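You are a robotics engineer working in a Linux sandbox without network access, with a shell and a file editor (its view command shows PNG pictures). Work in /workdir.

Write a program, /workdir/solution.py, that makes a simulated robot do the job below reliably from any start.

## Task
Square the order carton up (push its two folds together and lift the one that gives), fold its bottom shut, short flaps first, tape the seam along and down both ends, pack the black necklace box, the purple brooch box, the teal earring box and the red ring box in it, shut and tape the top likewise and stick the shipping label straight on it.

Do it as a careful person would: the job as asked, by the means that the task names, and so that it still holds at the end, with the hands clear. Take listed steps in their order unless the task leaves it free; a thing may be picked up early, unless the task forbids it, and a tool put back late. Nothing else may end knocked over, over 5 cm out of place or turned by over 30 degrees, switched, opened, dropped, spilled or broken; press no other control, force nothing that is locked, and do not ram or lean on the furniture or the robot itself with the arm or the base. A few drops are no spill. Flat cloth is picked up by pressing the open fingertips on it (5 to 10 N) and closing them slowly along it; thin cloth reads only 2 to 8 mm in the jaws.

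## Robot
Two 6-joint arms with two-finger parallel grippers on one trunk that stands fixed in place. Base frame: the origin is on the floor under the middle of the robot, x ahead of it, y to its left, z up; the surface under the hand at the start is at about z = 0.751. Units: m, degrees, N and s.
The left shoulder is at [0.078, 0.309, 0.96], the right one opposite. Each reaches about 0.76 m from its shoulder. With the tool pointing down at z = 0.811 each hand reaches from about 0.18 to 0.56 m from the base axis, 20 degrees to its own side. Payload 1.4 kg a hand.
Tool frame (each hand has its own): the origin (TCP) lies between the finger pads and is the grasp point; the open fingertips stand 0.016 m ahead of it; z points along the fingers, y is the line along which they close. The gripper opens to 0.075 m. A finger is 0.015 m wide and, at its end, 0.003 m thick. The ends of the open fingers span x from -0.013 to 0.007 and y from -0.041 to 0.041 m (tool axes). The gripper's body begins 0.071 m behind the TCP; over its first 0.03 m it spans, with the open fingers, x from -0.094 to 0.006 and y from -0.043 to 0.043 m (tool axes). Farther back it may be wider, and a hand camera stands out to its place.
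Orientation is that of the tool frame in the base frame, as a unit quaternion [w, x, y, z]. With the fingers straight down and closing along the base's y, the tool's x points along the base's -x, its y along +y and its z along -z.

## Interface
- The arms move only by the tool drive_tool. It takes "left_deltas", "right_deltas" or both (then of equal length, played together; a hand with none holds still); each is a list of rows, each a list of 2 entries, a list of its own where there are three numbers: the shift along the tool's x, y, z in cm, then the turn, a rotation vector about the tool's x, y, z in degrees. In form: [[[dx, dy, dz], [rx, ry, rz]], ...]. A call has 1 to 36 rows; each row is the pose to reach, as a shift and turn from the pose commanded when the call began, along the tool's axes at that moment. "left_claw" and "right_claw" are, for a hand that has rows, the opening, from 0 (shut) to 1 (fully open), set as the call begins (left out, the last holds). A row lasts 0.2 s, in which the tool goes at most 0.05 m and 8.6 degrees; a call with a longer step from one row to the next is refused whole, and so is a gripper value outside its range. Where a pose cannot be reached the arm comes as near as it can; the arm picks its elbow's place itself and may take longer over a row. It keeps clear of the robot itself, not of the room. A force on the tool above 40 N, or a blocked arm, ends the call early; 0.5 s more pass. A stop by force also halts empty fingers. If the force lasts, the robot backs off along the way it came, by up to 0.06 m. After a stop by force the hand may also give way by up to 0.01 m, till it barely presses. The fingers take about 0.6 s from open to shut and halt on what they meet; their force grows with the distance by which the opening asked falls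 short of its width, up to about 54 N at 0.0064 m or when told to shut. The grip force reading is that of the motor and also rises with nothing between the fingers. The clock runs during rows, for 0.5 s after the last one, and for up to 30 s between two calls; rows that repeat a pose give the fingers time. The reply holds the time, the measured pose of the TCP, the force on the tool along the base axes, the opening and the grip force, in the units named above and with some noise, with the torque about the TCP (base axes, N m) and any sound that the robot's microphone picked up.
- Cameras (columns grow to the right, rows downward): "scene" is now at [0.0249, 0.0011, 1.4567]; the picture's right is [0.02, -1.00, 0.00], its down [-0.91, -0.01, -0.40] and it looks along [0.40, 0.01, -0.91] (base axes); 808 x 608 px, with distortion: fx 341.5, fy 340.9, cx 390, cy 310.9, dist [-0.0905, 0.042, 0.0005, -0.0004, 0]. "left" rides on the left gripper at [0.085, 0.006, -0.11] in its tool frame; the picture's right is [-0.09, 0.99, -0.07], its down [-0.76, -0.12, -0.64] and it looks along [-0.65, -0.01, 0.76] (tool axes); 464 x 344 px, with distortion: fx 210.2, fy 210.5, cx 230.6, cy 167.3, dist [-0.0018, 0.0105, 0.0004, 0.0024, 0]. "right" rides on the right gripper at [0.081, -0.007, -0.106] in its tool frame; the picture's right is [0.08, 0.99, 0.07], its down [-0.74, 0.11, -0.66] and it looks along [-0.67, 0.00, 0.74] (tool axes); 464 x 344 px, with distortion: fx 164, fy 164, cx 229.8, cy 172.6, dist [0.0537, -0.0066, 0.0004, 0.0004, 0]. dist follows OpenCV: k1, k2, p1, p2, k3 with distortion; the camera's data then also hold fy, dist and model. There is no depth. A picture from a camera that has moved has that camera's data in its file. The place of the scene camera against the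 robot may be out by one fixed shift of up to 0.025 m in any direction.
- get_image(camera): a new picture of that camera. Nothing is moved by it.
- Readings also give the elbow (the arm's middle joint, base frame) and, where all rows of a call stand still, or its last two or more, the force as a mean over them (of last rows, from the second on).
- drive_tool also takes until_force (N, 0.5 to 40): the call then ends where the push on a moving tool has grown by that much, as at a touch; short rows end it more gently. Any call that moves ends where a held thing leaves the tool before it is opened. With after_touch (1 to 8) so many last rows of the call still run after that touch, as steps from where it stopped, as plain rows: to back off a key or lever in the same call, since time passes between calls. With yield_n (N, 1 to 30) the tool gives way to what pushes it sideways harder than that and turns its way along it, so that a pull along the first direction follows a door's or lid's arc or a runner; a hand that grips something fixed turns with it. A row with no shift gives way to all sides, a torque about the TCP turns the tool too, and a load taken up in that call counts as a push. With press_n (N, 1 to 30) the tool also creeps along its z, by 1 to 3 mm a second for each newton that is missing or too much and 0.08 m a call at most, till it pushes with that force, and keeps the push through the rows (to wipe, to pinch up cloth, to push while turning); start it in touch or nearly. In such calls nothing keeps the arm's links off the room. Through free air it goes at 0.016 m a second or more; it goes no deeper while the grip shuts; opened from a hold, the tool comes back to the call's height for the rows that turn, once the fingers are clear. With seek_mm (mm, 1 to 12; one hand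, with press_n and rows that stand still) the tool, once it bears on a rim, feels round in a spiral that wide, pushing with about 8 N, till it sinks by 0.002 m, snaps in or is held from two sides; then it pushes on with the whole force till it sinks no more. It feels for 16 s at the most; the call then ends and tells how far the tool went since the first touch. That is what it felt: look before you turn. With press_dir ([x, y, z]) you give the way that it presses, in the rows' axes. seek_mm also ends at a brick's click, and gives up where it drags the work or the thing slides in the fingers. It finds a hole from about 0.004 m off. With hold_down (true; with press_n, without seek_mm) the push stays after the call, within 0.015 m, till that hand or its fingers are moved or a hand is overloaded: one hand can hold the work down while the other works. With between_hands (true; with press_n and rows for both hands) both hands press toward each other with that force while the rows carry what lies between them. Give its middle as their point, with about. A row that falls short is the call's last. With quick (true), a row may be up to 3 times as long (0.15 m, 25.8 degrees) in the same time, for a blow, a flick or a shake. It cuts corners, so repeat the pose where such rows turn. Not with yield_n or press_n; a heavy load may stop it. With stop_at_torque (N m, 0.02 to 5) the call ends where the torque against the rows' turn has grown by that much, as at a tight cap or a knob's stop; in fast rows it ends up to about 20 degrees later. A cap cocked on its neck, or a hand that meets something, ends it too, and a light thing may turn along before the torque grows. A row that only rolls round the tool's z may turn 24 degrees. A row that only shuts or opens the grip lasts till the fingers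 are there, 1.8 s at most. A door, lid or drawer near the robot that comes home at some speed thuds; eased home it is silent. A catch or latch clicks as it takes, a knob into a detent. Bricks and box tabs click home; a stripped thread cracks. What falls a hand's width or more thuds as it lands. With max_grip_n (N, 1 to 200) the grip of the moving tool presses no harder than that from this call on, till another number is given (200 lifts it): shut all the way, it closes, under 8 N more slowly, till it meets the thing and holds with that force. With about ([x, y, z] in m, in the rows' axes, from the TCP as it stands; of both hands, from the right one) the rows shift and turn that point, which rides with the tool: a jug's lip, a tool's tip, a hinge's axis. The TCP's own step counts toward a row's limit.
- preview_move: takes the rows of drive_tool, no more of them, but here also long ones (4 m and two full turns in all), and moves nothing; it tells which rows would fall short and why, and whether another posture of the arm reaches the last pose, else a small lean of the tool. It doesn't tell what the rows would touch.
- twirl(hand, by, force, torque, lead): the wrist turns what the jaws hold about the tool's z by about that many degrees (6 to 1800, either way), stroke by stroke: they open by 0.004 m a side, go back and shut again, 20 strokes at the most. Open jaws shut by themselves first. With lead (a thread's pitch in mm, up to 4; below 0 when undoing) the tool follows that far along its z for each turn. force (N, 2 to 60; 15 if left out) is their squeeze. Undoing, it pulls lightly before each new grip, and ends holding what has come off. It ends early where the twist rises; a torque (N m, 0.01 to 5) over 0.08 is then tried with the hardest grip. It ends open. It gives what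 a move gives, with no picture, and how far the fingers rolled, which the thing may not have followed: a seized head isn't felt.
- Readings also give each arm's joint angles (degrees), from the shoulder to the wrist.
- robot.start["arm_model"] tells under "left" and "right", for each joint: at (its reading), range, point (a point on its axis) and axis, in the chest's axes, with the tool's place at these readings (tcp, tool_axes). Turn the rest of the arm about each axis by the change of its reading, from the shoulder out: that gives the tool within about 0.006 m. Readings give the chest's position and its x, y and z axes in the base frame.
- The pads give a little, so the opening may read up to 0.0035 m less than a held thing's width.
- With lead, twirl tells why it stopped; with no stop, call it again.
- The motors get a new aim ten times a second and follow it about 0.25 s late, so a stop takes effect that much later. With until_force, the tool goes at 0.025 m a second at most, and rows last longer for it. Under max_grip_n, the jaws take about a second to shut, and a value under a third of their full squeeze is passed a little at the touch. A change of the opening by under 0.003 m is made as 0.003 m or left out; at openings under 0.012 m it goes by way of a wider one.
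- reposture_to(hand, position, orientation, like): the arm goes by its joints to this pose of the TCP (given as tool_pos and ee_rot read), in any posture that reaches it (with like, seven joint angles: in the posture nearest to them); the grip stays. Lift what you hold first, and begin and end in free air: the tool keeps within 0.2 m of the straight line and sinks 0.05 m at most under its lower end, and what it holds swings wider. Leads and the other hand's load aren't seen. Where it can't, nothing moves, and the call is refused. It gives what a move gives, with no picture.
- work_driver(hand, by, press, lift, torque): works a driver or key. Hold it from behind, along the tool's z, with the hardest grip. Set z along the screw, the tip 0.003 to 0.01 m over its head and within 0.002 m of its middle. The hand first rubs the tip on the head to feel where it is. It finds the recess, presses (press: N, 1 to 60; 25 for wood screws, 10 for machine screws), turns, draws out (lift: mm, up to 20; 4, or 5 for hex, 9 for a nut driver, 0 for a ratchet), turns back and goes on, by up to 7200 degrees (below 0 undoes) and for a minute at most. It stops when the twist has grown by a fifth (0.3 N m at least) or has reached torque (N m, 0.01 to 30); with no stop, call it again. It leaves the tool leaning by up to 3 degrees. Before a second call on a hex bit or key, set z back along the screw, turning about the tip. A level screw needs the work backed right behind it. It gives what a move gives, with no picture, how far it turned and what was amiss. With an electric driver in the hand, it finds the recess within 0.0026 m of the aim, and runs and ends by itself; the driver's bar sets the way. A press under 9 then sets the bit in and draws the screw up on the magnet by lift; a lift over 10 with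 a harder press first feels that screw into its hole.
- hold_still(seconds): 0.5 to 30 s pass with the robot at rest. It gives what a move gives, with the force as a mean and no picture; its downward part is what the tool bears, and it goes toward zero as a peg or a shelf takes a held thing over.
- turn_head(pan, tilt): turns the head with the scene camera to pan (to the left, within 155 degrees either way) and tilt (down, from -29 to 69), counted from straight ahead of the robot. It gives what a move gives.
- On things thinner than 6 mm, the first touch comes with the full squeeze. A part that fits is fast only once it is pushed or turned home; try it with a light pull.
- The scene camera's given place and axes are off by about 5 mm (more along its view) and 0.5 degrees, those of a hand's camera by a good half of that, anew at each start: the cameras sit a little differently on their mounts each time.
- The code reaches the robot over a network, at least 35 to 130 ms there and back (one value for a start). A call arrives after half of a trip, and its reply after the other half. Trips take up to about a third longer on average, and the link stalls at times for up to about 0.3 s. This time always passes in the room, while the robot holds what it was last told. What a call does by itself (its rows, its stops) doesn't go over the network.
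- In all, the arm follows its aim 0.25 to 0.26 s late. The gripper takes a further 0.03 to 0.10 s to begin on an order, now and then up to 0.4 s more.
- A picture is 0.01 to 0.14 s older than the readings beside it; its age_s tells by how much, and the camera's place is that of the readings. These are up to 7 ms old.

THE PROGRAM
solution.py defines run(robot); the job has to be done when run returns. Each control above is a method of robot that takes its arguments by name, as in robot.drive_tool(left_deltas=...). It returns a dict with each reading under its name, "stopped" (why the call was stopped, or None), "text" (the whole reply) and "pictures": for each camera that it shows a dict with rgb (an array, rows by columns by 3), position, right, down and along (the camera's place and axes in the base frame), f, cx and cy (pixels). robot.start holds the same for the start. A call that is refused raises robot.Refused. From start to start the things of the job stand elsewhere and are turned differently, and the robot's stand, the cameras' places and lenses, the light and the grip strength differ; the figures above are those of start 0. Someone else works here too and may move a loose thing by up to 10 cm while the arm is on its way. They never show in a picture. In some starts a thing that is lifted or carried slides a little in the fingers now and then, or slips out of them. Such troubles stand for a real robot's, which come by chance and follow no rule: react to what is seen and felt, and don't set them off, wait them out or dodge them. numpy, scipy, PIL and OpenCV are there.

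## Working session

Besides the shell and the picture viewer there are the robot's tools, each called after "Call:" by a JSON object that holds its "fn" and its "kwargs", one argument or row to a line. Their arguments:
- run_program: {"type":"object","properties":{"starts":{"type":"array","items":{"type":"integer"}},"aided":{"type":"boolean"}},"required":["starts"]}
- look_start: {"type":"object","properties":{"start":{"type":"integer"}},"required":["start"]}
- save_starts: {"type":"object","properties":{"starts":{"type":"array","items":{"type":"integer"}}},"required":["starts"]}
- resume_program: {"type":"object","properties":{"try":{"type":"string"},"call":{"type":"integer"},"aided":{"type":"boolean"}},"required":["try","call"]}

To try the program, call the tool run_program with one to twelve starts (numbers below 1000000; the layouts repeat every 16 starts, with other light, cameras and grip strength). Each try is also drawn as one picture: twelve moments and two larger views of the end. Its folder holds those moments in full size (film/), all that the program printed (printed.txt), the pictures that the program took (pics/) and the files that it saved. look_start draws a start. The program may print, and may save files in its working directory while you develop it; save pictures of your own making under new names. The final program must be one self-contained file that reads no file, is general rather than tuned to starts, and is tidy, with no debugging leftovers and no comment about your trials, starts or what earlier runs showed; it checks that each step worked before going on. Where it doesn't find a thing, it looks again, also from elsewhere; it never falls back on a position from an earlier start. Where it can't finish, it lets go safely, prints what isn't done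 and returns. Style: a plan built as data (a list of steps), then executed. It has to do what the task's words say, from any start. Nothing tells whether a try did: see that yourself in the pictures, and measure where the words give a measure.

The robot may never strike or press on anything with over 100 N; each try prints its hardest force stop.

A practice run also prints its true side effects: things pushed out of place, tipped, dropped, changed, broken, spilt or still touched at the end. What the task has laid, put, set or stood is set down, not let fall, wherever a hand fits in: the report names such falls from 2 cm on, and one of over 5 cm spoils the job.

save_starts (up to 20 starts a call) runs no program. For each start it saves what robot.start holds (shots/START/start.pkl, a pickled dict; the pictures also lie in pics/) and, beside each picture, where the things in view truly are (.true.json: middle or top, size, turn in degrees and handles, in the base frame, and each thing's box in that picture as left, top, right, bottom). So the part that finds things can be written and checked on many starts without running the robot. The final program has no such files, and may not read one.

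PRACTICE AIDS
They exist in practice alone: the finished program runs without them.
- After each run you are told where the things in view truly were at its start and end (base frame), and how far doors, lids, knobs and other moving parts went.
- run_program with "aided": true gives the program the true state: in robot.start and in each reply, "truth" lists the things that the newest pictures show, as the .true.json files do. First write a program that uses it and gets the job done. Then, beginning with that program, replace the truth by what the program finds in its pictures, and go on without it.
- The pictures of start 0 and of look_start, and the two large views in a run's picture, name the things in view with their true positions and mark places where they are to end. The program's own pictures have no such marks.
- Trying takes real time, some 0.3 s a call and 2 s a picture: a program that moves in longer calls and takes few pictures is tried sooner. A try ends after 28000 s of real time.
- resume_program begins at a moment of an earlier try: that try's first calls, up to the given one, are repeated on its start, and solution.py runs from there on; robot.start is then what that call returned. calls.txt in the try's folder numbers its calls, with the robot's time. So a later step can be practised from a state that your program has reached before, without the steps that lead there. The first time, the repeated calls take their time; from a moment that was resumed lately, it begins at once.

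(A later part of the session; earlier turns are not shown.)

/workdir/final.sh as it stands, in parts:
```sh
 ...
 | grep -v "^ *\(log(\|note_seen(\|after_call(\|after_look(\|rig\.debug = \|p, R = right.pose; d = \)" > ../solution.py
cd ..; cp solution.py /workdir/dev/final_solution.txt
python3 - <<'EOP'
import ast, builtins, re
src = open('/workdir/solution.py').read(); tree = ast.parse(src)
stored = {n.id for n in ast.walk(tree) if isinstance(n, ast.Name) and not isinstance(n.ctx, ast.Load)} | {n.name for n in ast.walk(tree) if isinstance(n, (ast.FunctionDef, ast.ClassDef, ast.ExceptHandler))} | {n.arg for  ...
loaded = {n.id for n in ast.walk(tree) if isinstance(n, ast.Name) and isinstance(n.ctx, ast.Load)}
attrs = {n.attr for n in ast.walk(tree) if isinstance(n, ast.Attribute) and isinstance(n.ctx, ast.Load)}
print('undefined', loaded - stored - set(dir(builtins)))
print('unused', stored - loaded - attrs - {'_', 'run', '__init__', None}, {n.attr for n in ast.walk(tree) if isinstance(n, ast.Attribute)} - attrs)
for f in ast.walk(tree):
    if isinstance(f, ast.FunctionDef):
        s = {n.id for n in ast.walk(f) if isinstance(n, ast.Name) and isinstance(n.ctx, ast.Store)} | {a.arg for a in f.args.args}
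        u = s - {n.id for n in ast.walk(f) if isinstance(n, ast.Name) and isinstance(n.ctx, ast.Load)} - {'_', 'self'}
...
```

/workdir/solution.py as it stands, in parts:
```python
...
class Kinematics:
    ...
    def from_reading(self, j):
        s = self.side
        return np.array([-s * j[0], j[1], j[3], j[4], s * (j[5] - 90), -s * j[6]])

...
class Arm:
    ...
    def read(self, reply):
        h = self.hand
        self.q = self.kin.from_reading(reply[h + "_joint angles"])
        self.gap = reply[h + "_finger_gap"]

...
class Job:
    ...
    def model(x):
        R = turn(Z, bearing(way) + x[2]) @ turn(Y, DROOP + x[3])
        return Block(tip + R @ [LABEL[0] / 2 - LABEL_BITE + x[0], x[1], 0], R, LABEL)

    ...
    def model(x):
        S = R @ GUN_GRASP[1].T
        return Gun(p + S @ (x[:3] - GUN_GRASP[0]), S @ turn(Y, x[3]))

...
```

```bash
cd /workdir && python3 - <<'E'
s=open('final.sh').read()
add='''python3 - <<'EOP'
s = open('/workdir/solution.py').read()
for a, b in (("""        model = start.get("arm_model")
        self.want = self.kin.from_reading(model[hand]["at"]) if model else self.q
""", """        self.want = self.kin.from_reading(start["arm_model"][hand]["at"])
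"""), (' if h in robot.start.get("pictures", ())}', '}')):
    assert a in s
    s = s.replace(a, b)
open('/workdir/solution.py', 'w').write(s)
EOP
cd ..; cp'''
s=s.replace('cd ..; cp',add,1)
open('final.sh','w').write(s)
E
./final.sh; grep -n '"""' solution.py | sed 's/^\([0-9]*\): */\1 /' | awk '$1>400 && $1<1870 || $1>2340' | cut -c1-150
```

```text
undefined set()
unused set() set()
2685 lines; longest 148
417 """One picture with its lens and its place."""
436 """The picture as lightness and two colour differences, which shadows change little."""
440 """Pixels of points; those behind or far beside the camera land far outside the picture."""
462 """Leave out the picture's rim and what some balls hide."""
471 """The rows and columns of some pixels."""
479 """Image values between the pixels."""
486 """Where a flat pattern fits at the height of a centre and within reach of it: a score, place and axes for each yaw, the best first.
489 """
510 """The colours of four strips along a rectangle's sides, from a to b outside them."""
516 """Points given in the blocks' own measures, -1 to 1."""
521 """Which points lie behind or inside some blocks."""
530 """Marks along the blocks' edges: to which block each belongs, where on it it lies, and the way its edge runs."""
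541 """The marks that show, their pixels, the ways across their edges, and how sharply the picture changes along these."""
559 """For each spot of the picture on which marks show, how well they lie on an edge."""
568 """The sum of a half-size map over the patch that some thin plates make in the picture."""
577 """Move a model onto the picture's edges, from model(0) on. Returns the share of its outlines that lie on one, and the model."""
612 """Directions (camera axes) and descriptors of the picture's spots, the gripper left out."""
620 """Angle by which two rays from the ends of a base line miss each other."""
646 """Find the joints' zero errors and the cameras' seats that make all pictures agree.
649 """
694 """The level at which most points near the robot lie."""
713 """The leaflet's slanted plane, behind which the table's machines stand, as a block."""
731 """A box as one row of numbers: middle, axes, half sizes."""
736 """Distance of each point from the nearest block; below zero inside one."""
744 """Points on a body given by its sections (z, x from, x to, y from, y to)."""
761 """The gripper and its camera as balls (x, y, z, radius)."""
770 """Upper arm, forearm and wrist as balls."""
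781 """Points all over some blocks."""
790 """The values near the usual ones for which a cost is least, and that cost."""
807 """What stands around, and moves that keep clear of it."""
821 """How far some points of a thing lie from all other things, taken to reach far down, and its lowest from the table's edge."""
830 """From now on a thing rides with a hand."""
846 """An arm's balls and their distance from some blocks. The robot judges the way to its own body by its readings."""
856 """Clearance between two arms, beyond what the robot itself insists on."""
866 """How awkward some hands' poses are: 0 with room and reach to spare, about 4 with none.
869 """
889 """Joint angles to pass on a clear way to the goal; where no wide way is found, on a narrow one."""
940 """Through free air to a pose or to joint angles."""
960 """A box, the label or its feeder."""
973 """The carton's place and shape.
977 """
989 """The middle of the shut flaps' upper face."""
996 """Changed in place (x, y, yaw), skew and the angles of four flaps."""
1003 """With the walls at another angle, side 0 staying where it is."""
1008 """The middles of the four creases between the walls; 0 and 2 are the two folds."""
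1013 """The middle of a wall's inner face, the way it runs and the way out."""
1024 """The way from a flap's hinge to its free edge, and the way its outer face looks."""
1030 """Four walls, the four flaps of end 0, the four of end 1."""
1043 """The tape gun. Its origin is the middle of the roll; x runs from the handle to the nose, z to the hub."""
1068 """The gun with the middle of its roll over a spot of the table."""
1102 """Axes of a hand that points down and, by some degrees, along a level direction."""
1107 """The pose in which the fingertips' foremost corner in a direction lies at a point."""
1113 """The robot, what it knows of the room, and the moves that all steps share."""
1123 """Straight moves, given as poses by hand or as a list of such."""
1145 """Change what the hands push with, where they are."""
1157 """A picture in which the arms are left out."""
1176 """How near a thing would come to the others: 0 with room to spare, 4 in touch."""
1190 """Every finder gives a score and the thing."""
1199 """A box that stands at a centre's height: its lid has its colour, four edges and gold lettering."""
1216 """A white sheet that is lighter than what is round it."""
1228 """The label as it droops from the fingertips."""
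1241 """Points round the z axis; given several radii, rows of points along spokes."""
1248 """How much of the way round its hub the picture turns from red to yellow, for a gun shifted in many ways."""
1256 """Move a model gun onto the dark groove round its hub. Returns it and how far the groove is from round."""
1277 """The gun on the table: its hub gives the place, its handle and its black roller the way it lies."""
1292 """Spots all over the gun: where each lies, the way it looks, and whether it is red (0), yellow (1) or black (2)."""
1316 """The gun on its plate, on its hub or on its rim: its spots have their own colours rather than the table's."""
1339 """A rectangle of card, turned the way that its slots show."""
1351 """The colours of the card and of the table round it."""
1357 """How much of the middle line of the carton's top has the tape's colour."""
1364 """Fit a guess to the card's patch in the picture, then to its edges, and try the bent flaps at all angles."""
1393 """A hand's picture of a spot from above."""
1410 """Find a thing with a camera; failing that, with the free hands out of the way, and then with their cameras."""
1429 """The carton as it should be by now; failing that, as it was last seen."""
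1440 """Keep track of the boxes and the gun as far as the last picture shows them."""
1454 """With the hands near it, the carton should still be where it was."""
1461 """If the gun has been moved while it lay on the table, the place where it belongs has moved with it."""
1483 """A box near where it was; failing that, on any face and anywhere but among the machines."""
1508 """Find the gun's place in the right hand and tell whether it sits well. With no hub to be seen, it hangs by its handle's end."""
1531 """The label in the left hand, which should point a certain way."""
1541 """Learn the arms' and cameras' errors, and find the table and all things on it."""
1573 """The left fingers lean away from their fold and stop the lower layer; the right ones overhang theirs and lift the upper."""
1585 """The left hand's pose with the back wall's bottom flap between its fingers, near the lower one."""
1593 """A hand's pose with the edge of an upright flap between its fingers."""
1599 """How awkward it is to open a flat carton and then take hold of it."""
1612 """Where the flat carton (x, y, yaw) gets to, and with it the fingertip that pushes it, and the way of the push.
1615 """
1624 """How far apart two places (x, y, yaw) of the carton are."""
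1629 """A place near the flat carton at which it can be opened."""
1640 """The pushes with which the shortest ways of the flat carton to a goal begin."""
1666 """Push the flat carton by its edges till both hands have room at its folds."""
1704 """Push the two folds together and lift the one that gives."""
1739 """Take the opened carton by its upper bottom flap and stand it on its top flaps."""
1780 """Each hand takes a short flap, and they shear the walls so far past square that they spring back to it."""
1828 """Clamp the carton between two fingertips, lift it so that it swings round, and lay it on its taped end."""
1833 """From 0 to 1 the carton is lifted, till 2 carried, till 3 laid down."""
2405 """Set the held box down near a place (x, y, yaw), or near where it was; if handy, so that the right hand can pack it."""
2430 """Put aside the boxes that lie where the carton is to be squared up."""
2459 """A box that has slipped from the fingers into the carton is taken out again, to be packed properly."""
2529 """The left hand's pose with its lower fingertip at a point."""
2535 """Pinch the label where it stands out from the feeder."""
2565 """The left hand lays the label on the lid, far edge first; the right pins it while the left peels off, and presses it on."""
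2630 """After trouble: take the hands off everything and set down what they still hold."""
2658 """Do a step. After trouble, let go, look how things stand and go on from there."""
```

Call:
{"fn": "run_program", "kwargs": {
  "starts": [200,201,203,204,208,209,210,212,213,215,218,222]
}}

```text
start 200: the program ran to its end; ended at 862 s after 504 calls; force stops 0; side effects: none; picture: runs/096_start200/film.png
truly, at the start (base frame, m): black necklace box middle [0.324, 0.234, 0.769], turned 12.0 degrees; order carton inside top [0.322, -0.15, 0.831], turned -109.0 degrees; purple brooch box middle [0.278, 0.08, 0.771], turned -103.0 degrees; teal earring box middle [0.394, 0.107, 0.77], turned -87.0 degrees; red ring box middle [0.402, 0.187, 0.775], turned -79.0 degrees; shipping label middle [0.527, 0.104, 0.83], turned -89.0 degrees; order carton left bottom flap middle [0.297, -0.106, 0.763], turned to 0.0 degrees (shut 90.0, open 0.0); order carton front bottom flap middle [0.283, -0.136, 0.757], turned to 0.0 degrees (shut 90.0, open 0.0); order carton left wall middle [0.373, -0.133, 0.763], turned to 2.0 degrees (shut 90.0, open 0.0); order carton left top flap middle [0.449, -0.159, 0.763], turned to 0.0 degrees (shut 90.0, open 0.0); order carton back bottom flap middle [0.235, -0.273, 0.765], turned to 0.0 degrees (shut 90.0, open 0.0); order carton front top flap middle [0.442, -0.191, 0.757], turned to 0.0 degrees (shut 90.0, open 0.0); order carton back wall middle [0.314, -0.3, 0.765], turned to 178.0 degrees (shut 90.0, open 0.0); order carton back top flap middle [0.394, -0.328, 0.765], turned to 0.0 degrees (shut 90.0, open 0.0); flower brooch middle [0.481, 0.504, 0.76], turned -178.0 degrees; order slip middle [0.487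, 0.38, 0.755], turned -99.0 degrees
truly, at the end (base frame, m): order carton middle [0.399, -0.263, 0.804], turned 133.0 degrees; red ring box middle [0.487, -0.269, 0.781], turned 134.0 degrees; shipping label middle [0.439, -0.231, 0.853], turned -137.0 degrees; order slip middle [0.487, 0.38, 0.755], turned -99.0 degrees; flower brooch middle [0.481, 0.504, 0.76], turned -178.0 degrees; red tape gun middle [0.498, -0.466, 0.784], turned 32.0 degrees; order carton front top flap middle [0.426, -0.239, 0.851], turned to 90.3 degrees (shut 90.0, open 0.0); bead bracelet middle [0.497, 0.604, 0.761]; order carton left top flap middle [0.498, -0.263, 0.848], turned to 90.0 degrees (shut 90.0, open 0.0); gift box lid middle [0.611, 0.504, 0.782], turned -175.0 degrees; gift box middle [0.611, 0.504, 0.77], turned -175.0 degrees; hang tag middle [0.616, 0.379, 0.755], turned -83.0 degrees; order carton left wall middle [0.524, -0.289, 0.804], turned to 87.3 degrees (shut 90.0, open 0.0); order carton right top flap middle [0.405, -0.158, 0.848], turned to 90.0 degrees (shut 90.0, open 0.0); order carton back top flap middle [0.477, -0.183, 0.851], turned to 90.3 degrees (shut 90.0, open 0.0); bracelet sleeve middle [0.585, -0.693, 0.761], turned -88.0 degrees
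truly, parts that move: order carton left bottom flap turns from 90 (shut) to 0 (open) degrees: 0 at the start, 0 to 165.4 on the way, 89.9 at the end; order carton front bottom flap turns from 90 (shut) to 0 (open) degrees: 0 at the start, -0.7 to 90.4 on the way, 90.1 at the end; order carton left wall turns from 90 (shut) to 0 (open) degrees: 2 at the start, 2 to 135 on the way, 87.3 at the end; order carton left top flap turns from 90 (shut) to 0 (open) degrees: 0 at the start, -0.1 to 128.6 on the way, 90 at the end; order carton back bottom flap turns from 90 (shut) to 0 (open) degrees: 0 at the start, -6 to 90.3 on the way, 90.1 at the end; order carton front top flap turns from 90 (shut) to 0 (open) degrees: 0 at the start, -3.3 to 90.3 on the way, 90.3 at the end; order carton back wall turns from 90 (shut) to 0 (open) degrees: 178 at the start, 82.3 to 178 on the way, 92.7 at the end; order carton back top flap turns from 90 (shut) to 0 (open) degrees: 0 at the start, -3.4 to 90.3 on the way, 90.3 at the end
The order is packed, taped and labelled.

start 201: the program ran to its end; ended at 814 s after 487 calls; force stops 0; side effects: none; picture: runs/096_start201/film.png
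truly, at the start (base frame, m): order carton middle [0.489, -0.088, 0.746], turned -124.0 degrees; black necklace box middle [0.378, 0.259, 0.759], turned -107.0 degrees; order carton inside top [0.454, -0.065, 0.82], turned -124.0 degrees; purple brooch box middle [0.32, 0.173, 0.761], turned -134.0 degrees; teal earring box middle [0.445, 0.169, 0.76], turned -94.0 degrees; red ring box middle [0.499, 0.29, 0.765], turned -102.0 degrees; shipping label middle [0.582, 0.181, 0.82], turned -88.0 degrees; order carton back bottom flap middle [0.339, -0.162, 0.755], turned to 0.0 degrees (shut 90.0, open 0.0); order carton front bottom flap middle [0.419, -0.041, 0.746], turned to 0.0 degrees (shut 90.0, open 0.0); order carton back wall middle [0.409, -0.209, 0.755], turned to 178.0 degrees (shut 90.0, open 0.0); order carton left bottom flap middle [0.44, -0.016, 0.752], turned to 0.0 degrees (shut 90.0, open 0.0); order carton left wall middle [0.507, -0.061, 0.752], turned to 2.0 degrees (shut 90.0, open 0.0); order carton back top flap middle [0.479, -0.255, 0.755], turned to 0.0 degrees (shut 90.0, open 0.0); order carton front top flap middle [0.559, -0.135, 0.746], turned to 0.0 degrees (shut 90.0, open 0.0); flower brooch middle [0.577, 0.583, 0.749], turned -180.0 degrees; order carton left top flap middle [0.575, -0.106, 0.752], turned to 0.0 degrees (shut 90.0, open 0.0)
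truly, at the end (base frame, m): order carton middle [0.395, -0.272, 0.794], turned 135.0 degrees; red ring box middle [0.482, -0.276, 0.771], turned 45.0 degrees; shipping label middle [0.432, -0.239, 0.843], turned -136.0 degrees; order carton front top flap middle [0.421, -0.246, 0.841], turned to 90.3 degrees (shut 90.0, open 0.0); order slip middle [0.583, 0.473, 0.745], turned -90.0 degrees; order carton left top flap middle [0.494, -0.268, 0.838], turned to 90.0 degrees (shut 90.0, open 0.0); flower brooch middle [0.577, 0.583, 0.749], turned -180.0 degrees; order carton left wall middle [0.521, -0.293, 0.794], turned to 87.3 degrees (shut 90.0, open 0.0); order carton right top flap middle [0.398, -0.166, 0.838], turned to 90.0 degrees (shut 90.0, open 0.0); red tape gun middle [0.542, -0.38, 0.774], turned 26.0 degrees; order carton back top flap middle [0.47, -0.189, 0.841], turned to 90.3 degrees (shut 90.0, open 0.0); label feeder middle [0.607, 0.182, 0.782], turned -88.0 degrees
truly, parts that move: order carton back bottom flap turns from 90 (shut) to 0 (open) degrees: 0 at the start, -5.2 to 90.3 on the way, 90.1 at the end; order carton front bottom flap turns from 90 (shut) to 0 (open) degrees: 0 at the start, -0.7 to 90.4 on the way, 90.1 at the end; order carton back wall turns from 90 (shut) to 0 (open) degrees: 178 at the start, 45 to 178 on the way, 92.7 at the end; order carton left bottom flap turns from 90 (shut) to 0 (open) degrees: 0 at the start, -0.1 to 164.7 on the way, 89.9 at the end; order carton left wall turns from 90 (shut) to 0 (open) degrees: 2 at the start, 2 to 135 on the way, 87.3 at the end; order carton back top flap turns from 90 (shut) to 0 (open) degrees: 0 at the start, -3 to 90.3 on the way, 90.3 at the end; order carton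 front top flap turns from 90 (shut) to 0 (open) degrees: 0 at the start, -0.5 to 90.4 on the way, 90.3 at the end; order carton left top flap turns from 90 (shut) to 0 (open) degrees: 0 at the start, 0 to 128.2 on the way, 90 at the end
The order is packed, taped and labelled.

start 203: the program ran to its end; ended at 867 s after 506 calls; force stops 0; side effects: none; picture: runs/096_start203/film.png
truly, at the start (base frame, m): black necklace box middle [0.503, 0.251, 0.767], turned 124.0 degrees; order carton inside top [0.503, -0.051, 0.829], turned -135.0 degrees; purple brooch box middle [0.437, 0.13, 0.769], turned 19.0 degrees; teal earring box middle [0.532, 0.101, 0.768], turned -110.0 degrees; red ring box middle [0.6, 0.167, 0.773], turned -106.0 degrees; shipping label middle [0.689, 0.094, 0.828], turned -95.0 degrees; order carton back bottom flap middle [0.371, -0.123, 0.763], turned to 0.0 degrees (shut 90.0, open 0.0); order carton back wall middle [0.431, -0.183, 0.763], turned to 178.0 degrees (shut 90.0, open 0.0); order carton front bottom flap middle [0.474, -0.021, 0.755], turned to 0.0 degrees (shut 90.0, open 0.0); order carton left bottom flap middle [0.499, 0.0, 0.761], turned to 0.0 degrees (shut 90.0, open 0.0); order carton back top flap middle [0.49, -0.242, 0.763], turned to 0.0 degrees (shut 90.0, open 0.0); order carton left wall middle [0.556, -0.057, 0.761], turned to 2.0 degrees (shut 90.0, open 0.0); order carton front top flap middle [0.593, -0.14, 0.755], turned to 0.0 degrees (shut 90.0, open 0.0); order carton left top flap middle [0.613, -0.115, 0.761], turned to 0.0 degrees (shut 90.0, open 0.0)
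truly, at the end (base frame, m): order carton middle [0.417, -0.264, 0.802], turned 134.0 degrees; red ring box middle [0.504, -0.273, 0.779], turned 44.0 degrees; shipping label middle [0.449, -0.231, 0.851], turned -136.0 degrees; order carton front top flap middle [0.444, -0.239, 0.849], turned to 90.3 degrees (shut 90.0, open 0.0); red tape gun middle [0.543, -0.444, 0.782], turned 12.0 degrees; order carton left top flap middle [0.516, -0.262, 0.846], turned to 90.0 degrees (shut 90.0, open 0.0); order carton left wall middle [0.542, -0.288, 0.802], turned to 87.3 degrees (shut 90.0, open 0.0); order carton right top flap middle [0.422, -0.159, 0.846], turned to 90.0 degrees (shut 90.0, open 0.0); order carton back top flap middle [0.493, -0.183, 0.849], turned to 90.3 degrees (shut 90.0, open 0.0)
truly, parts that move: order carton back bottom flap turns from 90 (shut) to 0 (open) degrees: 0 at the start, -4.6 to 90.3 on the way, 90 at the end; order carton back wall turns from 90 (shut) to 0 (open) degrees: 178 at the start, 45 to 178 on the way, 92.7 at the end; order carton front bottom flap turns from 90 (shut) to 0 (open) degrees: 0 at the start, -1.4 to 90.3 on the way, 90 at the end; order carton left bottom flap turns from 90 (shut) to 0 (open) degrees: 0 at the start, 0 to 162.7 on the way, 89.7 at the end; order carton back top flap turns from 90 (shut) to 0 (open) degrees: 0 at the start, -3 to 90.3 on the way, 90.3 at the end; order carton left wall turns from 90 (shut) to 0 (open) degrees: 2 at the start, 2 to 135 on the way, 87.3 at the end; order carton front top flap turns from 90 (shut) to 0 (open) degrees: 0 at the start, -3.6 to 90.4 on the way, 90.3 at the end; order carton left top flap turns from 90 (shut) to 0 (open) degrees: 0 at the start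, 0 to 128.6 on the way, 90 at the end
The order is packed, taped and labelled.

start 204: the program ran to its end; ended at 858 s after 515 calls; force stops 0; side effects: none; picture: runs/096_start204/film.png
truly, at the start (base frame, m): order carton middle [0.502, -0.057, 0.743], turned -98.0 degrees; black necklace box middle [0.356, 0.255, 0.756], turned -67.0 degrees; order carton inside top [0.46, -0.052, 0.817], turned -98.0 degrees; purple brooch box middle [0.378, 0.132, 0.758], turned -14.0 degrees; teal earring box middle [0.491, 0.148, 0.757], turned -79.0 degrees; red ring box middle [0.484, 0.244, 0.762], turned -101.0 degrees; shipping label middle [0.602, 0.173, 0.817], turned -91.0 degrees; order carton back bottom flap middle [0.4, -0.19, 0.752], turned to 0.0 degrees (shut 90.0, open 0.0); order carton front bottom flap middle [0.419, -0.046, 0.743], turned to 0.0 degrees (shut 90.0, open 0.0); order carton left bottom flap middle [0.426, -0.014, 0.749], turned to 0.0 degrees (shut 90.0, open 0.0); order carton back wall middle [0.483, -0.201, 0.752], turned to 178.0 degrees (shut 90.0, open 0.0); order carton left wall middle [0.506, -0.025, 0.749], turned to 2.0 degrees (shut 90.0, open 0.0); flower brooch middle [0.552, 0.572, 0.747], turned -175.0 degrees; order carton back top flap middle [0.567, -0.212, 0.752], turned to 0.0 degrees (shut 90.0, open 0.0); order carton front top flap middle [0.586, -0.068, 0.743], turned to 0.0 degrees (shut 90.0, open 0.0); order carton left top flap middle [0.587, -0.036, 0.749], turned to 0.0 degrees (shut 90.0, open 0.0)
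truly, at the end (base frame, m): order carton middle [0.4, -0.27, 0.791], turned 133.0 degrees; red ring box middle [0.485, -0.275, 0.768], turned 134.0 degrees; shipping label middle [0.433, -0.238, 0.84], turned -137.0 degrees; order carton front top flap middle [0.427, -0.244, 0.838], turned to 90.3 degrees (shut 90.0, open 0.0); order carton left top flap middle [0.499, -0.269, 0.835], turned to 90.0 degrees (shut 90.0, open 0.0); order slip middle [0.56, 0.454, 0.742], turned -145.0 degrees; flower brooch middle [0.552, 0.572, 0.747], turned -175.0 degrees; order carton left wall middle [0.525, -0.294, 0.791], turned to 87.9 degrees (shut 90.0, open 0.0); order carton right top flap middle [0.405, -0.165, 0.835], turned to 90.0 degrees (shut 90.0, open 0.0); order carton back top flap middle [0.477, -0.19, 0.838], turned to 90.3 degrees (shut 90.0, open 0.0); order carton right wall middle [0.379, -0.139, 0.791], turned to 87.9 degrees (shut 90.0, open 0.0); red tape gun middle [0.591, -0.403, 0.771], turned 5.0 degrees; bead bracelet middle [0.564, 0.673, 0.748]
truly, parts that move: order carton back bottom flap turns from 90 (shut) to 0 (open) degrees: 0 at the start, -5.4 to 90.3 on the way, 90.1 at the end; order carton front bottom flap turns from 90 (shut) to 0 (open) degrees: 0 at the start, -1 to 90.4 on the way, 90.1 at the end; order carton left bottom flap turns from 90 (shut) to 0 (open) degrees: 0 at the start, 0 to 166.7 on the way, 89.8 at the end; order carton back wall turns from 90 (shut) to 0 (open) degrees: 178 at the start, 45 to 178 on the way, 92.1 at the end; order carton left wall turns from 90 (shut) to 0 (open) degrees: 2 at the start, 2 to 135 on the way, 87.9 at the end; order carton back top flap turns from 90 (shut) to 0 (open) degrees: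 0 at the start, -1.9 to 90.3 on the way, 90.3 at the end; order carton front top flap turns from 90 (shut) to 0 (open) degrees: 0 at the start, -0.4 to 90.3 on the way, 90.3 at the end; order carton left top flap turns from 90 (shut) to 0 (open) degrees: 0 at the start, 0 to 128.5 on the way, 90 at the end
The order is packed, taped and labelled.

start 208: the program ran to its end; ended at 864 s after 512 calls; force stops 0; side effects: none; picture: runs/096_start208/film.png
truly, at the start (base frame, m): black necklace box middle [0.35, 0.165, 0.765], turned 89.0 degrees; order carton inside top [0.371, -0.175, 0.827], turned -122.0 degrees; purple brooch box middle [0.334, 0.034, 0.767], turned 172.0 degrees; teal earring box middle [0.469, 0.064, 0.766], turned -102.0 degrees; red ring box middle [0.47, 0.169, 0.771], turned -96.0 degrees; shipping label middle [0.589, 0.061, 0.826], turned -97.0 degrees; order carton back bottom flap middle [0.259, -0.276, 0.761], turned to 0.0 degrees (shut 90.0, open 0.0); order carton front bottom flap middle [0.335, -0.153, 0.753], turned to 0.0 degrees (shut 90.0, open 0.0); order carton left bottom flap middle [0.355, -0.127, 0.759], turned to 0.0 degrees (shut 90.0, open 0.0); order carton back wall middle [0.331, -0.321, 0.761], turned to 178.0 degrees (shut 90.0, open 0.0); order carton left wall middle [0.424, -0.169, 0.759], turned to 2.0 degrees (shut 90.0, open 0.0); order carton right bottom flap middle [0.245, -0.306, 0.755], turned to -0.0 degrees (shut 90.0, open 0.0); order carton back top flap middle [0.403, -0.365, 0.761], turned to 0.0 degrees (shut 90.0, open 0.0); order carton front top flap middle [0.479, -0.241, 0.753], turned to 0.0 degrees (shut 90.0, open 0.0); order carton left top flap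 middle [0.493, -0.212, 0.759], turned to 0.0 degrees (shut 90.0, open 0.0); label feeder middle [0.615, 0.058, 0.789], turned -97.0 degrees
truly, at the end (base frame, m): order carton middle [0.399, -0.27, 0.8], turned 134.0 degrees; order carton inside top [0.452, -0.219, 0.758], turned 134.0 degrees; red ring box middle [0.486, -0.277, 0.777], turned 133.0 degrees; shipping label middle [0.432, -0.237, 0.849], turned -136.0 degrees; red tape gun middle [0.438, -0.512, 0.78], turned 22.0 degrees; order carton front top flap middle [0.425, -0.245, 0.847], turned to 90.3 degrees (shut 90.0, open 0.0); order carton left top flap middle [0.497, -0.269, 0.844], turned to 90.0 degrees (shut 90.0, open 0.0); order slip middle [0.59, 0.346, 0.752], turned -51.0 degrees; flower brooch middle [0.607, 0.462, 0.756], turned 173.0 degrees; order carton left wall middle [0.524, -0.294, 0.8], turned to 87.4 degrees (shut 90.0, open 0.0); order carton right top flap middle [0.403, -0.165, 0.844], turned to 90.0 degrees (shut 90.0, open 0.0); bracelet sleeve middle [0.523, -0.737, 0.757], turned -97.0 degrees; order carton back top flap middle [0.475, -0.189, 0.847], turned to 90.3 degrees (shut 90.0, open 0.0); bead bracelet middle [0.639, 0.559, 0.757]; order carton right wall middle [0.376, -0.14, 0.8], turned to 87.4 degrees (shut 90.0, open 0.0)
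truly, parts that move: order carton back bottom flap turns from 90 (shut) to 0 (open) degrees: 0 at the start, -10.5 to 90.3 on the way, 90 at the end; order carton front bottom flap turns from 90 (shut) to 0 (open) degrees: 0 at the start, -2.5 to 90.4 on the way, 90.1 at the end; order carton left bottom flap turns from 90 (shut) to 0 (open) degrees: 0 at the start, -0.1 to 164 on the way, 89.9 at the end; order carton back wall turns from 90 (shut) to 0 (open) degrees: 178 at the start, 45 to 178 on the way, 92.6 at the end; order carton left wall turns from 90 (shut) to 0 (open) degrees: 2 at the start, 2 to 135 on the way, 87.4 at the end; order carton right bottom flap turns from 90 (shut) to 0 (open) degrees: -0 at the start, -1.5 to 163.7 on the way, 89.7 at the end; order carton back top flap turns from 90 (shut) to 0 (open) degrees: 0 at the start, -3.1 to 90.3 on the way, 90.3 at the end; order carton front top flap turns from 90 (shut) to 0 (open) degrees: 0 at the start, -0.9 to 90.4 on the way, 90.3 at the end
The order is packed, taped and labelled.

start 209: the program ran to its end; ended at 807 s after 483 calls; force stops 0; side effects: none; picture: runs/096_start209/film.png
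truly, at the start (base frame, m): black necklace box middle [0.345, 0.16, 0.76], turned -179.0 degrees; order carton inside top [0.353, -0.194, 0.822], turned -89.0 degrees; purple brooch box middle [0.308, 0.044, 0.762], turned -125.0 degrees; teal earring box middle [0.43, 0.061, 0.761], turned -117.0 degrees; red ring box middle [0.457, 0.141, 0.766], turned -132.0 degrees; shipping label middle [0.533, 0.03, 0.822], turned -90.0 degrees; order carton front bottom flap middle [0.311, -0.195, 0.748], turned to 0.0 degrees (shut 90.0, open 0.0); order carton left bottom flap middle [0.314, -0.162, 0.754], turned to 0.0 degrees (shut 90.0, open 0.0); order carton left wall middle [0.395, -0.161, 0.754], turned to 2.0 degrees (shut 90.0, open 0.0); order carton back bottom flap middle [0.313, -0.34, 0.756], turned to 0.0 degrees (shut 90.0, open 0.0); order carton back wall middle [0.397, -0.339, 0.756], turned to 178.0 degrees (shut 90.0, open 0.0); order carton left top flap middle [0.475, -0.16, 0.754], turned to 0.0 degrees (shut 90.0, open 0.0); order carton front top flap middle [0.479, -0.193, 0.748], turned to 0.0 degrees (shut 90.0, open 0.0); order carton back top flap middle [0.481, -0.337, 0.756], turned to 0.0 degrees (shut 90.0, open 0.0); flower brooch middle [0.569, 0.436, 0.751], turned 174.0 degrees; red tape gun middle [0.447, -0.514, 0.775], turned 19.0 degrees
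truly, at the end (base frame, m): order carton middle [0.407, -0.262, 0.795], turned 132.0 degrees; red ring box middle [0.493, -0.271, 0.773], turned 42.0 degrees; shipping label middle [0.441, -0.233, 0.844], turned -138.0 degrees; red tape gun middle [0.499, -0.492, 0.775], turned 18.0 degrees; order carton front top flap middle [0.434, -0.237, 0.842], turned to 90.3 degrees (shut 90.0, open 0.0); flower brooch middle [0.569, 0.436, 0.751], turned 174.0 degrees; order slip middle [0.569, 0.321, 0.747], turned -91.0 degrees; order carton left top flap middle [0.505, -0.263, 0.839], turned to 90.0 degrees (shut 90.0, open 0.0); bead bracelet middle [0.599, 0.534, 0.753]; order carton left wall middle [0.531, -0.289, 0.795], turned to 87.3 degrees (shut 90.0, open 0.0); order carton right top flap middle [0.414, -0.157, 0.839], turned to 90.0 degrees (shut 90.0, open 0.0); order carton back top flap middle [0.485, -0.183, 0.843], turned to 90.3 degrees (shut 90.0, open 0.0); bracelet sleeve middle [0.506, -0.763, 0.752], turned -96.0 degrees; gift box lid middle [0.698, 0.419, 0.773], turned 177.0 degrees; order carton right wall middle [0.388, -0.131, 0.795], turned to 87.3 degrees (shut 90.0, open 0.0)
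truly, parts that move: order carton front bottom flap turns from 90 (shut) to 0 (open) degrees: 0 at the start, -5.6 to 90.4 on the way, 90.1 at the end; order carton left bottom flap turns from 90 (shut) to 0 (open) degrees: 0 at the start, 0 to 162.9 on the way, 89.8 at the end; order carton left wall turns from 90 (shut) to 0 (open) degrees: 2 at the start, 2 to 135 on the way, 87.3 at the end; order carton back bottom flap turns from 90 (shut) to 0 (open) degrees: 0 at the start, -10.4 to 90.3 on the way, 90 at the end; order carton back wall turns from 90 (shut) to 0 (open) degrees: 178 at the start, 45 to 178 on the way, 92.7 at the end; order carton left top flap turns from 90 (shut) to 0 (open) degrees: 0 at the start, -1.2 to 128.5 on the way, 90 at the end; order carton front top flap turns from 90 (shut) to 0 (open) degrees: 0 at the start, -1.1 to 90.4 on the way, 90.3 at the end; order carton back top flap turns from 90 (shut) to 0 (open) degrees: 0 at the start, -3.4 to 90.3 on the way, 90.3 at the end
The order is packed, taped and labelled.

start 210: the program ran to its end; ended at 887 s after 519 calls; force stops 0; side effects: none; picture: runs/096_start210/film.png
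truly, at the start (base frame, m): order carton middle [0.402, -0.263, 0.756], turned -14.0 degrees; black necklace box middle [0.342, 0.07, 0.769], turned -110.0 degrees; order carton inside top [0.392, -0.304, 0.83], turned -14.0 degrees; purple brooch box middle [0.332, -0.028, 0.771], turned 73.0 degrees; teal earring box middle [0.425, -0.071, 0.77], turned -86.0 degrees; red ring box middle [0.472, 0.055, 0.775], turned -76.0 degrees; shipping label middle [0.575, -0.05, 0.83], turned -101.0 degrees; order carton left bottom flap middle [0.351, -0.333, 0.762], turned to 0.0 degrees (shut 90.0, open 0.0); order carton left wall middle [0.37, -0.255, 0.762], turned to 2.0 degrees (shut 90.0, open 0.0); order carton front bottom flap middle [0.382, -0.344, 0.756], turned to 0.0 degrees (shut 90.0, open 0.0); order carton left top flap middle [0.389, -0.176, 0.762], turned to 0.0 degrees (shut 90.0, open 0.0); order carton front top flap middle [0.422, -0.181, 0.756], turned to 0.0 degrees (shut 90.0, open 0.0); flower brooch middle [0.556, 0.351, 0.76], turned 176.0 degrees; bead bracelet middle [0.583, 0.449, 0.761]; order slip middle [0.557, 0.23, 0.755], turned -62.0 degrees; order carton back bottom flap middle [0.522, -0.379, 0.765], turned to 0.0 degrees (shut 90.0, open 0.0)
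truly, at the end (base frame, m): order carton middle [0.407, -0.269, 0.804], turned 133.0 degrees; order carton inside top [0.461, -0.219, 0.762], turned 133.0 degrees; red ring box middle [0.492, -0.274, 0.781], turned 132.0 degrees; shipping label middle [0.439, -0.237, 0.853], turned -138.0 degrees; red tape gun middle [0.428, -0.605, 0.784], turned 14.0 degrees; order carton front top flap middle [0.434, -0.244, 0.851], turned to 90.3 degrees (shut 90.0, open 0.0); flower brooch middle [0.556, 0.351, 0.76], turned 176.0 degrees; bead bracelet middle [0.583, 0.449, 0.761]; order carton left top flap middle [0.505, -0.269, 0.848], turned to 90.0 degrees (shut 90.0, open 0.0); order carton left wall middle [0.531, -0.295, 0.804], turned to 87.3 degrees (shut 90.0, open 0.0); order slip middle [0.557, 0.23, 0.755], turned -62.0 degrees; order carton right top flap middle [0.413, -0.164, 0.848], turned to 90.0 degrees (shut 90.0, open 0.0); order carton back top flap middle [0.484, -0.189, 0.851], turned to 90.3 degrees (shut 90.0, open 0.0); order carton right wall middle [0.386, -0.138, 0.804], turned to 87.3 degrees (shut 90.0, open 0.0); gift box lid middle [0.686, 0.338, 0.782], turned 179.0 degrees
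truly, parts that move: order carton left bottom flap turns from 90 (shut) to 0 (open) degrees: 0 at the start, -0.3 to 164.9 on the way, 89.9 at the end; order carton left wall turns from 90 (shut) to 0 (open) degrees: 2 at the start, 2 to 135 on the way, 87.3 at the end; order carton front bottom flap turns from 90 (shut) to 0 (open) degrees: 0 at the start, -3.5 to 90.3 on the way, 90 at the end; order carton left top flap turns from 90 (shut) to 0 (open) degrees: 0 at the start, 0 to 128.5 on the way, 90 at the end; order carton front top flap turns from 90 (shut) to 0 (open) degrees: 0 at the start, -0.5 to 90.3 on the way, 90.3 at the end; order carton back bottom flap turns from 90 (shut) to 0 (open) degrees: 0 at the start, -8 to 90.3 on the way, 90 at the end; order carton back top flap turns from 90 (shut) to 0 (open) degrees: 0 at the start, -3 to 90.3 on the way, 90.3 at the end; order carton back wall turns from 90 (shut) to 0 (open) degrees: 178 at the start, 45 to 178 on the way, 92.7 at the end
The order is packed, taped and labelled.

start 212: the program ran to its end; ended at 874 s after 509 calls; force stops 0; side effects: none; picture: runs/096_start212/film.png
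truly, at the start (base frame, m): order carton middle [0.477, -0.191, 0.746], turned -85.0 degrees; black necklace box middle [0.321, 0.123, 0.758], turned 115.0 degrees; order carton inside top [0.435, -0.195, 0.82], turned -85.0 degrees; purple brooch box middle [0.253, 0.003, 0.76], turned 168.0 degrees; teal earring box middle [0.393, 0.051, 0.759], turned -87.0 degrees; red ring box middle [0.445, 0.149, 0.764], turned -36.0 degrees; shipping label middle [0.531, 0.06, 0.82], turned -84.0 degrees; flower brooch middle [0.46, 0.455, 0.749], turned -174.0 degrees; order carton front bottom flap middle [0.393, -0.199, 0.746], turned to 0.0 degrees (shut 90.0, open 0.0); order carton left bottom flap middle [0.393, -0.166, 0.752], turned to 0.0 degrees (shut 90.0, open 0.0); order carton back bottom flap middle [0.407, -0.343, 0.754], turned to 0.0 degrees (shut 90.0, open 0.0); order slip middle [0.482, 0.333, 0.745], turned -69.0 degrees; bead bracelet middle [0.469, 0.557, 0.751]; order carton left wall middle [0.474, -0.159, 0.752], turned to 2.0 degrees (shut 90.0, open 0.0); order carton back wall middle [0.491, -0.335, 0.754], turned to 178.0 degrees (shut 90.0, open 0.0); gift box lid middle [0.589, 0.464, 0.771], turned -171.0 degrees
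truly, at the end (base frame, m): order carton middle [0.403, -0.266, 0.793], turned 134.0 degrees; order carton inside top [0.456, -0.214, 0.751], turned 134.0 degrees; red ring box middle [0.494, -0.273, 0.771], turned 133.0 degrees; shipping label middle [0.437, -0.234, 0.843], turned -136.0 degrees; flower brooch middle [0.46, 0.455, 0.749], turned -174.0 degrees; order slip middle [0.482, 0.333, 0.745], turned -69.0 degrees; bead bracelet middle [0.469, 0.557, 0.751]; red tape gun middle [0.498, -0.514, 0.773], turned 30.0 degrees; order carton front top flap middle [0.429, -0.24, 0.841], turned to 90.3 degrees (shut 90.0, open 0.0); gift box lid middle [0.589, 0.464, 0.771], turned -171.0 degrees; gift box middle [0.589, 0.464, 0.759], turned -171.0 degrees; order carton left top flap middle [0.501, -0.263, 0.837], turned to 90.0 degrees (shut 90.0, open 0.0); hang tag middle [0.603, 0.34, 0.745], turned -79.0 degrees; order carton left wall middle [0.528, -0.288, 0.793], turned to 87.3 degrees (shut 90.0, open 0.0); paid stamp middle [0.607, 0.581, 0.78], turned -84.0 degrees; order carton front bottom flap middle [0.429, -0.24, 0.746], turned to 90.0 degrees (shut 90.0, open 0.0)
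truly, parts that move: order carton front bottom flap turns from 90 (shut) to 0 (open) degrees: 0 at the start, -2.3 to 90.4 on the way, 90 at the end; order carton left bottom flap turns from 90 (shut) to 0 (open) degrees: 0 at the start, 0 to 163 on the way, 89.9 at the end; order carton back bottom flap turns from 90 (shut) to 0 (open) degrees: 0 at the start, -6.1 to 90.3 on the way, 90 at the end; order carton left wall turns from 90 (shut) to 0 (open) degrees: 2 at the start, 2 to 135 on the way, 87.3 at the end; order carton back wall turns from 90 (shut) to 0 (open) degrees: 178 at the start, 45 to 178 on the way, 92.7 at the end; order carton left top flap turns from 90 (shut) to 0 (open) degrees: 0 at the start, 0 to 128.5 on the way, 90 at the end; order carton front top flap turns from 90 (shut) to 0 (open) degrees: 0 at the start, -1.2 to 90.4 on the way, 90.3 at the end; eyelet press lever turns from 0 (shut) to 50 (open) degrees: -0 at the start, -0 to -0 on the way, -0 at the end
The order is packed, taped and labelled.

start 213: the program ran to its end; ended at 882 s after 521 calls; force stops 0; side effects: none; picture: runs/096_start213/film.png
truly, at the start (base frame, m): order carton middle [0.475, -0.264, 0.758], turned -75.0 degrees; black necklace box middle [0.454, 0.093, 0.771], turned 178.0 degrees; order carton inside top [0.435, -0.275, 0.832], turned -75.0 degrees; purple brooch box middle [0.391, -0.053, 0.773], turned -123.0 degrees; teal earring box middle [0.516, -0.046, 0.772], turned -81.0 degrees; red ring box middle [0.558, 0.049, 0.777], turned -83.0 degrees; shipping label middle [0.644, -0.043, 0.832], turned -112.0 degrees; order carton left bottom flap middle [0.389, -0.253, 0.764], turned to 0.0 degrees (shut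 90.0, open 0.0); order carton front bottom flap middle [0.394, -0.286, 0.758], turned to 0.0 degrees (shut 90.0, open 0.0); order carton left wall middle [0.467, -0.232, 0.764], turned to 2.0 degrees (shut 90.0, open 0.0); order carton back bottom flap middle [0.432, -0.426, 0.767], turned to 0.0 degrees (shut 90.0, open 0.0); order carton left top flap middle [0.545, -0.211, 0.764], turned to 0.0 degrees (shut 90.0, open 0.0); order carton front top flap middle [0.557, -0.242, 0.758], turned to 0.0 degrees (shut 90.0, open 0.0); order carton back wall middle [0.513, -0.404, 0.767], turned to 178.0 degrees (shut 90.0, open 0.0); order carton back top flap middle [0.594, -0.382, 0.767], turned to 0.0 degrees (shut 90.0, open 0.0); flower brooch middle [0.652, 0.35, 0.761], turned 176.0 degrees
truly, at the end (base frame, m): order carton middle [0.403, -0.267, 0.805], turned 134.0 degrees; red ring box middle [0.487, -0.271, 0.783], turned 44.0 degrees; shipping label middle [0.437, -0.233, 0.854], turned -136.0 degrees; order carton front top flap middle [0.429, -0.242, 0.853], turned to 90.3 degrees (shut 90.0, open 0.0); red tape gun middle [0.522, -0.597, 0.786], turned 25.0 degrees; order carton left top flap middle [0.502, -0.265, 0.85], turned to 90.0 degrees (shut 90.0, open 0.0); order carton left wall middle [0.528, -0.29, 0.805], turned to 87.4 degrees (shut 90.0, open 0.0); order carton right top flap middle [0.406, -0.162, 0.85], turned to 90.0 degrees (shut 90.0, open 0.0); order carton back top flap middle [0.479, -0.185, 0.853], turned to 90.3 degrees (shut 90.0, open 0.0); flower brooch middle [0.652, 0.35, 0.761], turned 176.0 degrees; order carton right wall middle [0.38, -0.137, 0.805], turned to 87.4 degrees (shut 90.0, open 0.0); bead bracelet middle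 [0.678, 0.449, 0.763]
truly, parts that move: order carton left bottom flap turns from 90 (shut) to 0 (open) degrees: 0 at the start, 0 to 164.2 on the way, 89.8 at the end; order carton front bottom flap turns from 90 (shut) to 0 (open) degrees: 0 at the start, -6.6 to 90.4 on the way, 90.1 at the end; order carton left wall turns from 90 (shut) to 0 (open) degrees: 2 at the start, 2 to 135 on the way, 87.4 at the end; order carton back bottom flap turns from 90 (shut) to 0 (open) degrees: 0 at the start, -7.9 to 90.3 on the way, 90.1 at the end; order carton left top flap turns from 90 (shut) to 0 (open) degrees: 0 at the start, 0 to 128.5 on the way, 90 at the end; order carton front top flap turns from 90 (shut) to 0 (open) degrees: 0 at the start, -1.4 to 90.3 on the way, 90.3 at the end; order carton back wall turns from 90 (shut) to 0 (open) degrees: 178 at the start, 45 to 178 on the way, 92.6 at the end; order carton back top flap turns from 90 (shut) to 0 (open) degrees: 0 at the start, -3.6 to 90.3 on the way, 90.3 at the end
The order is packed, taped and labelled.

start 215: the program ran to its end; ended at 805 s after 495 calls; force stops 0; side effects: none; picture: runs/096_start215/film.png
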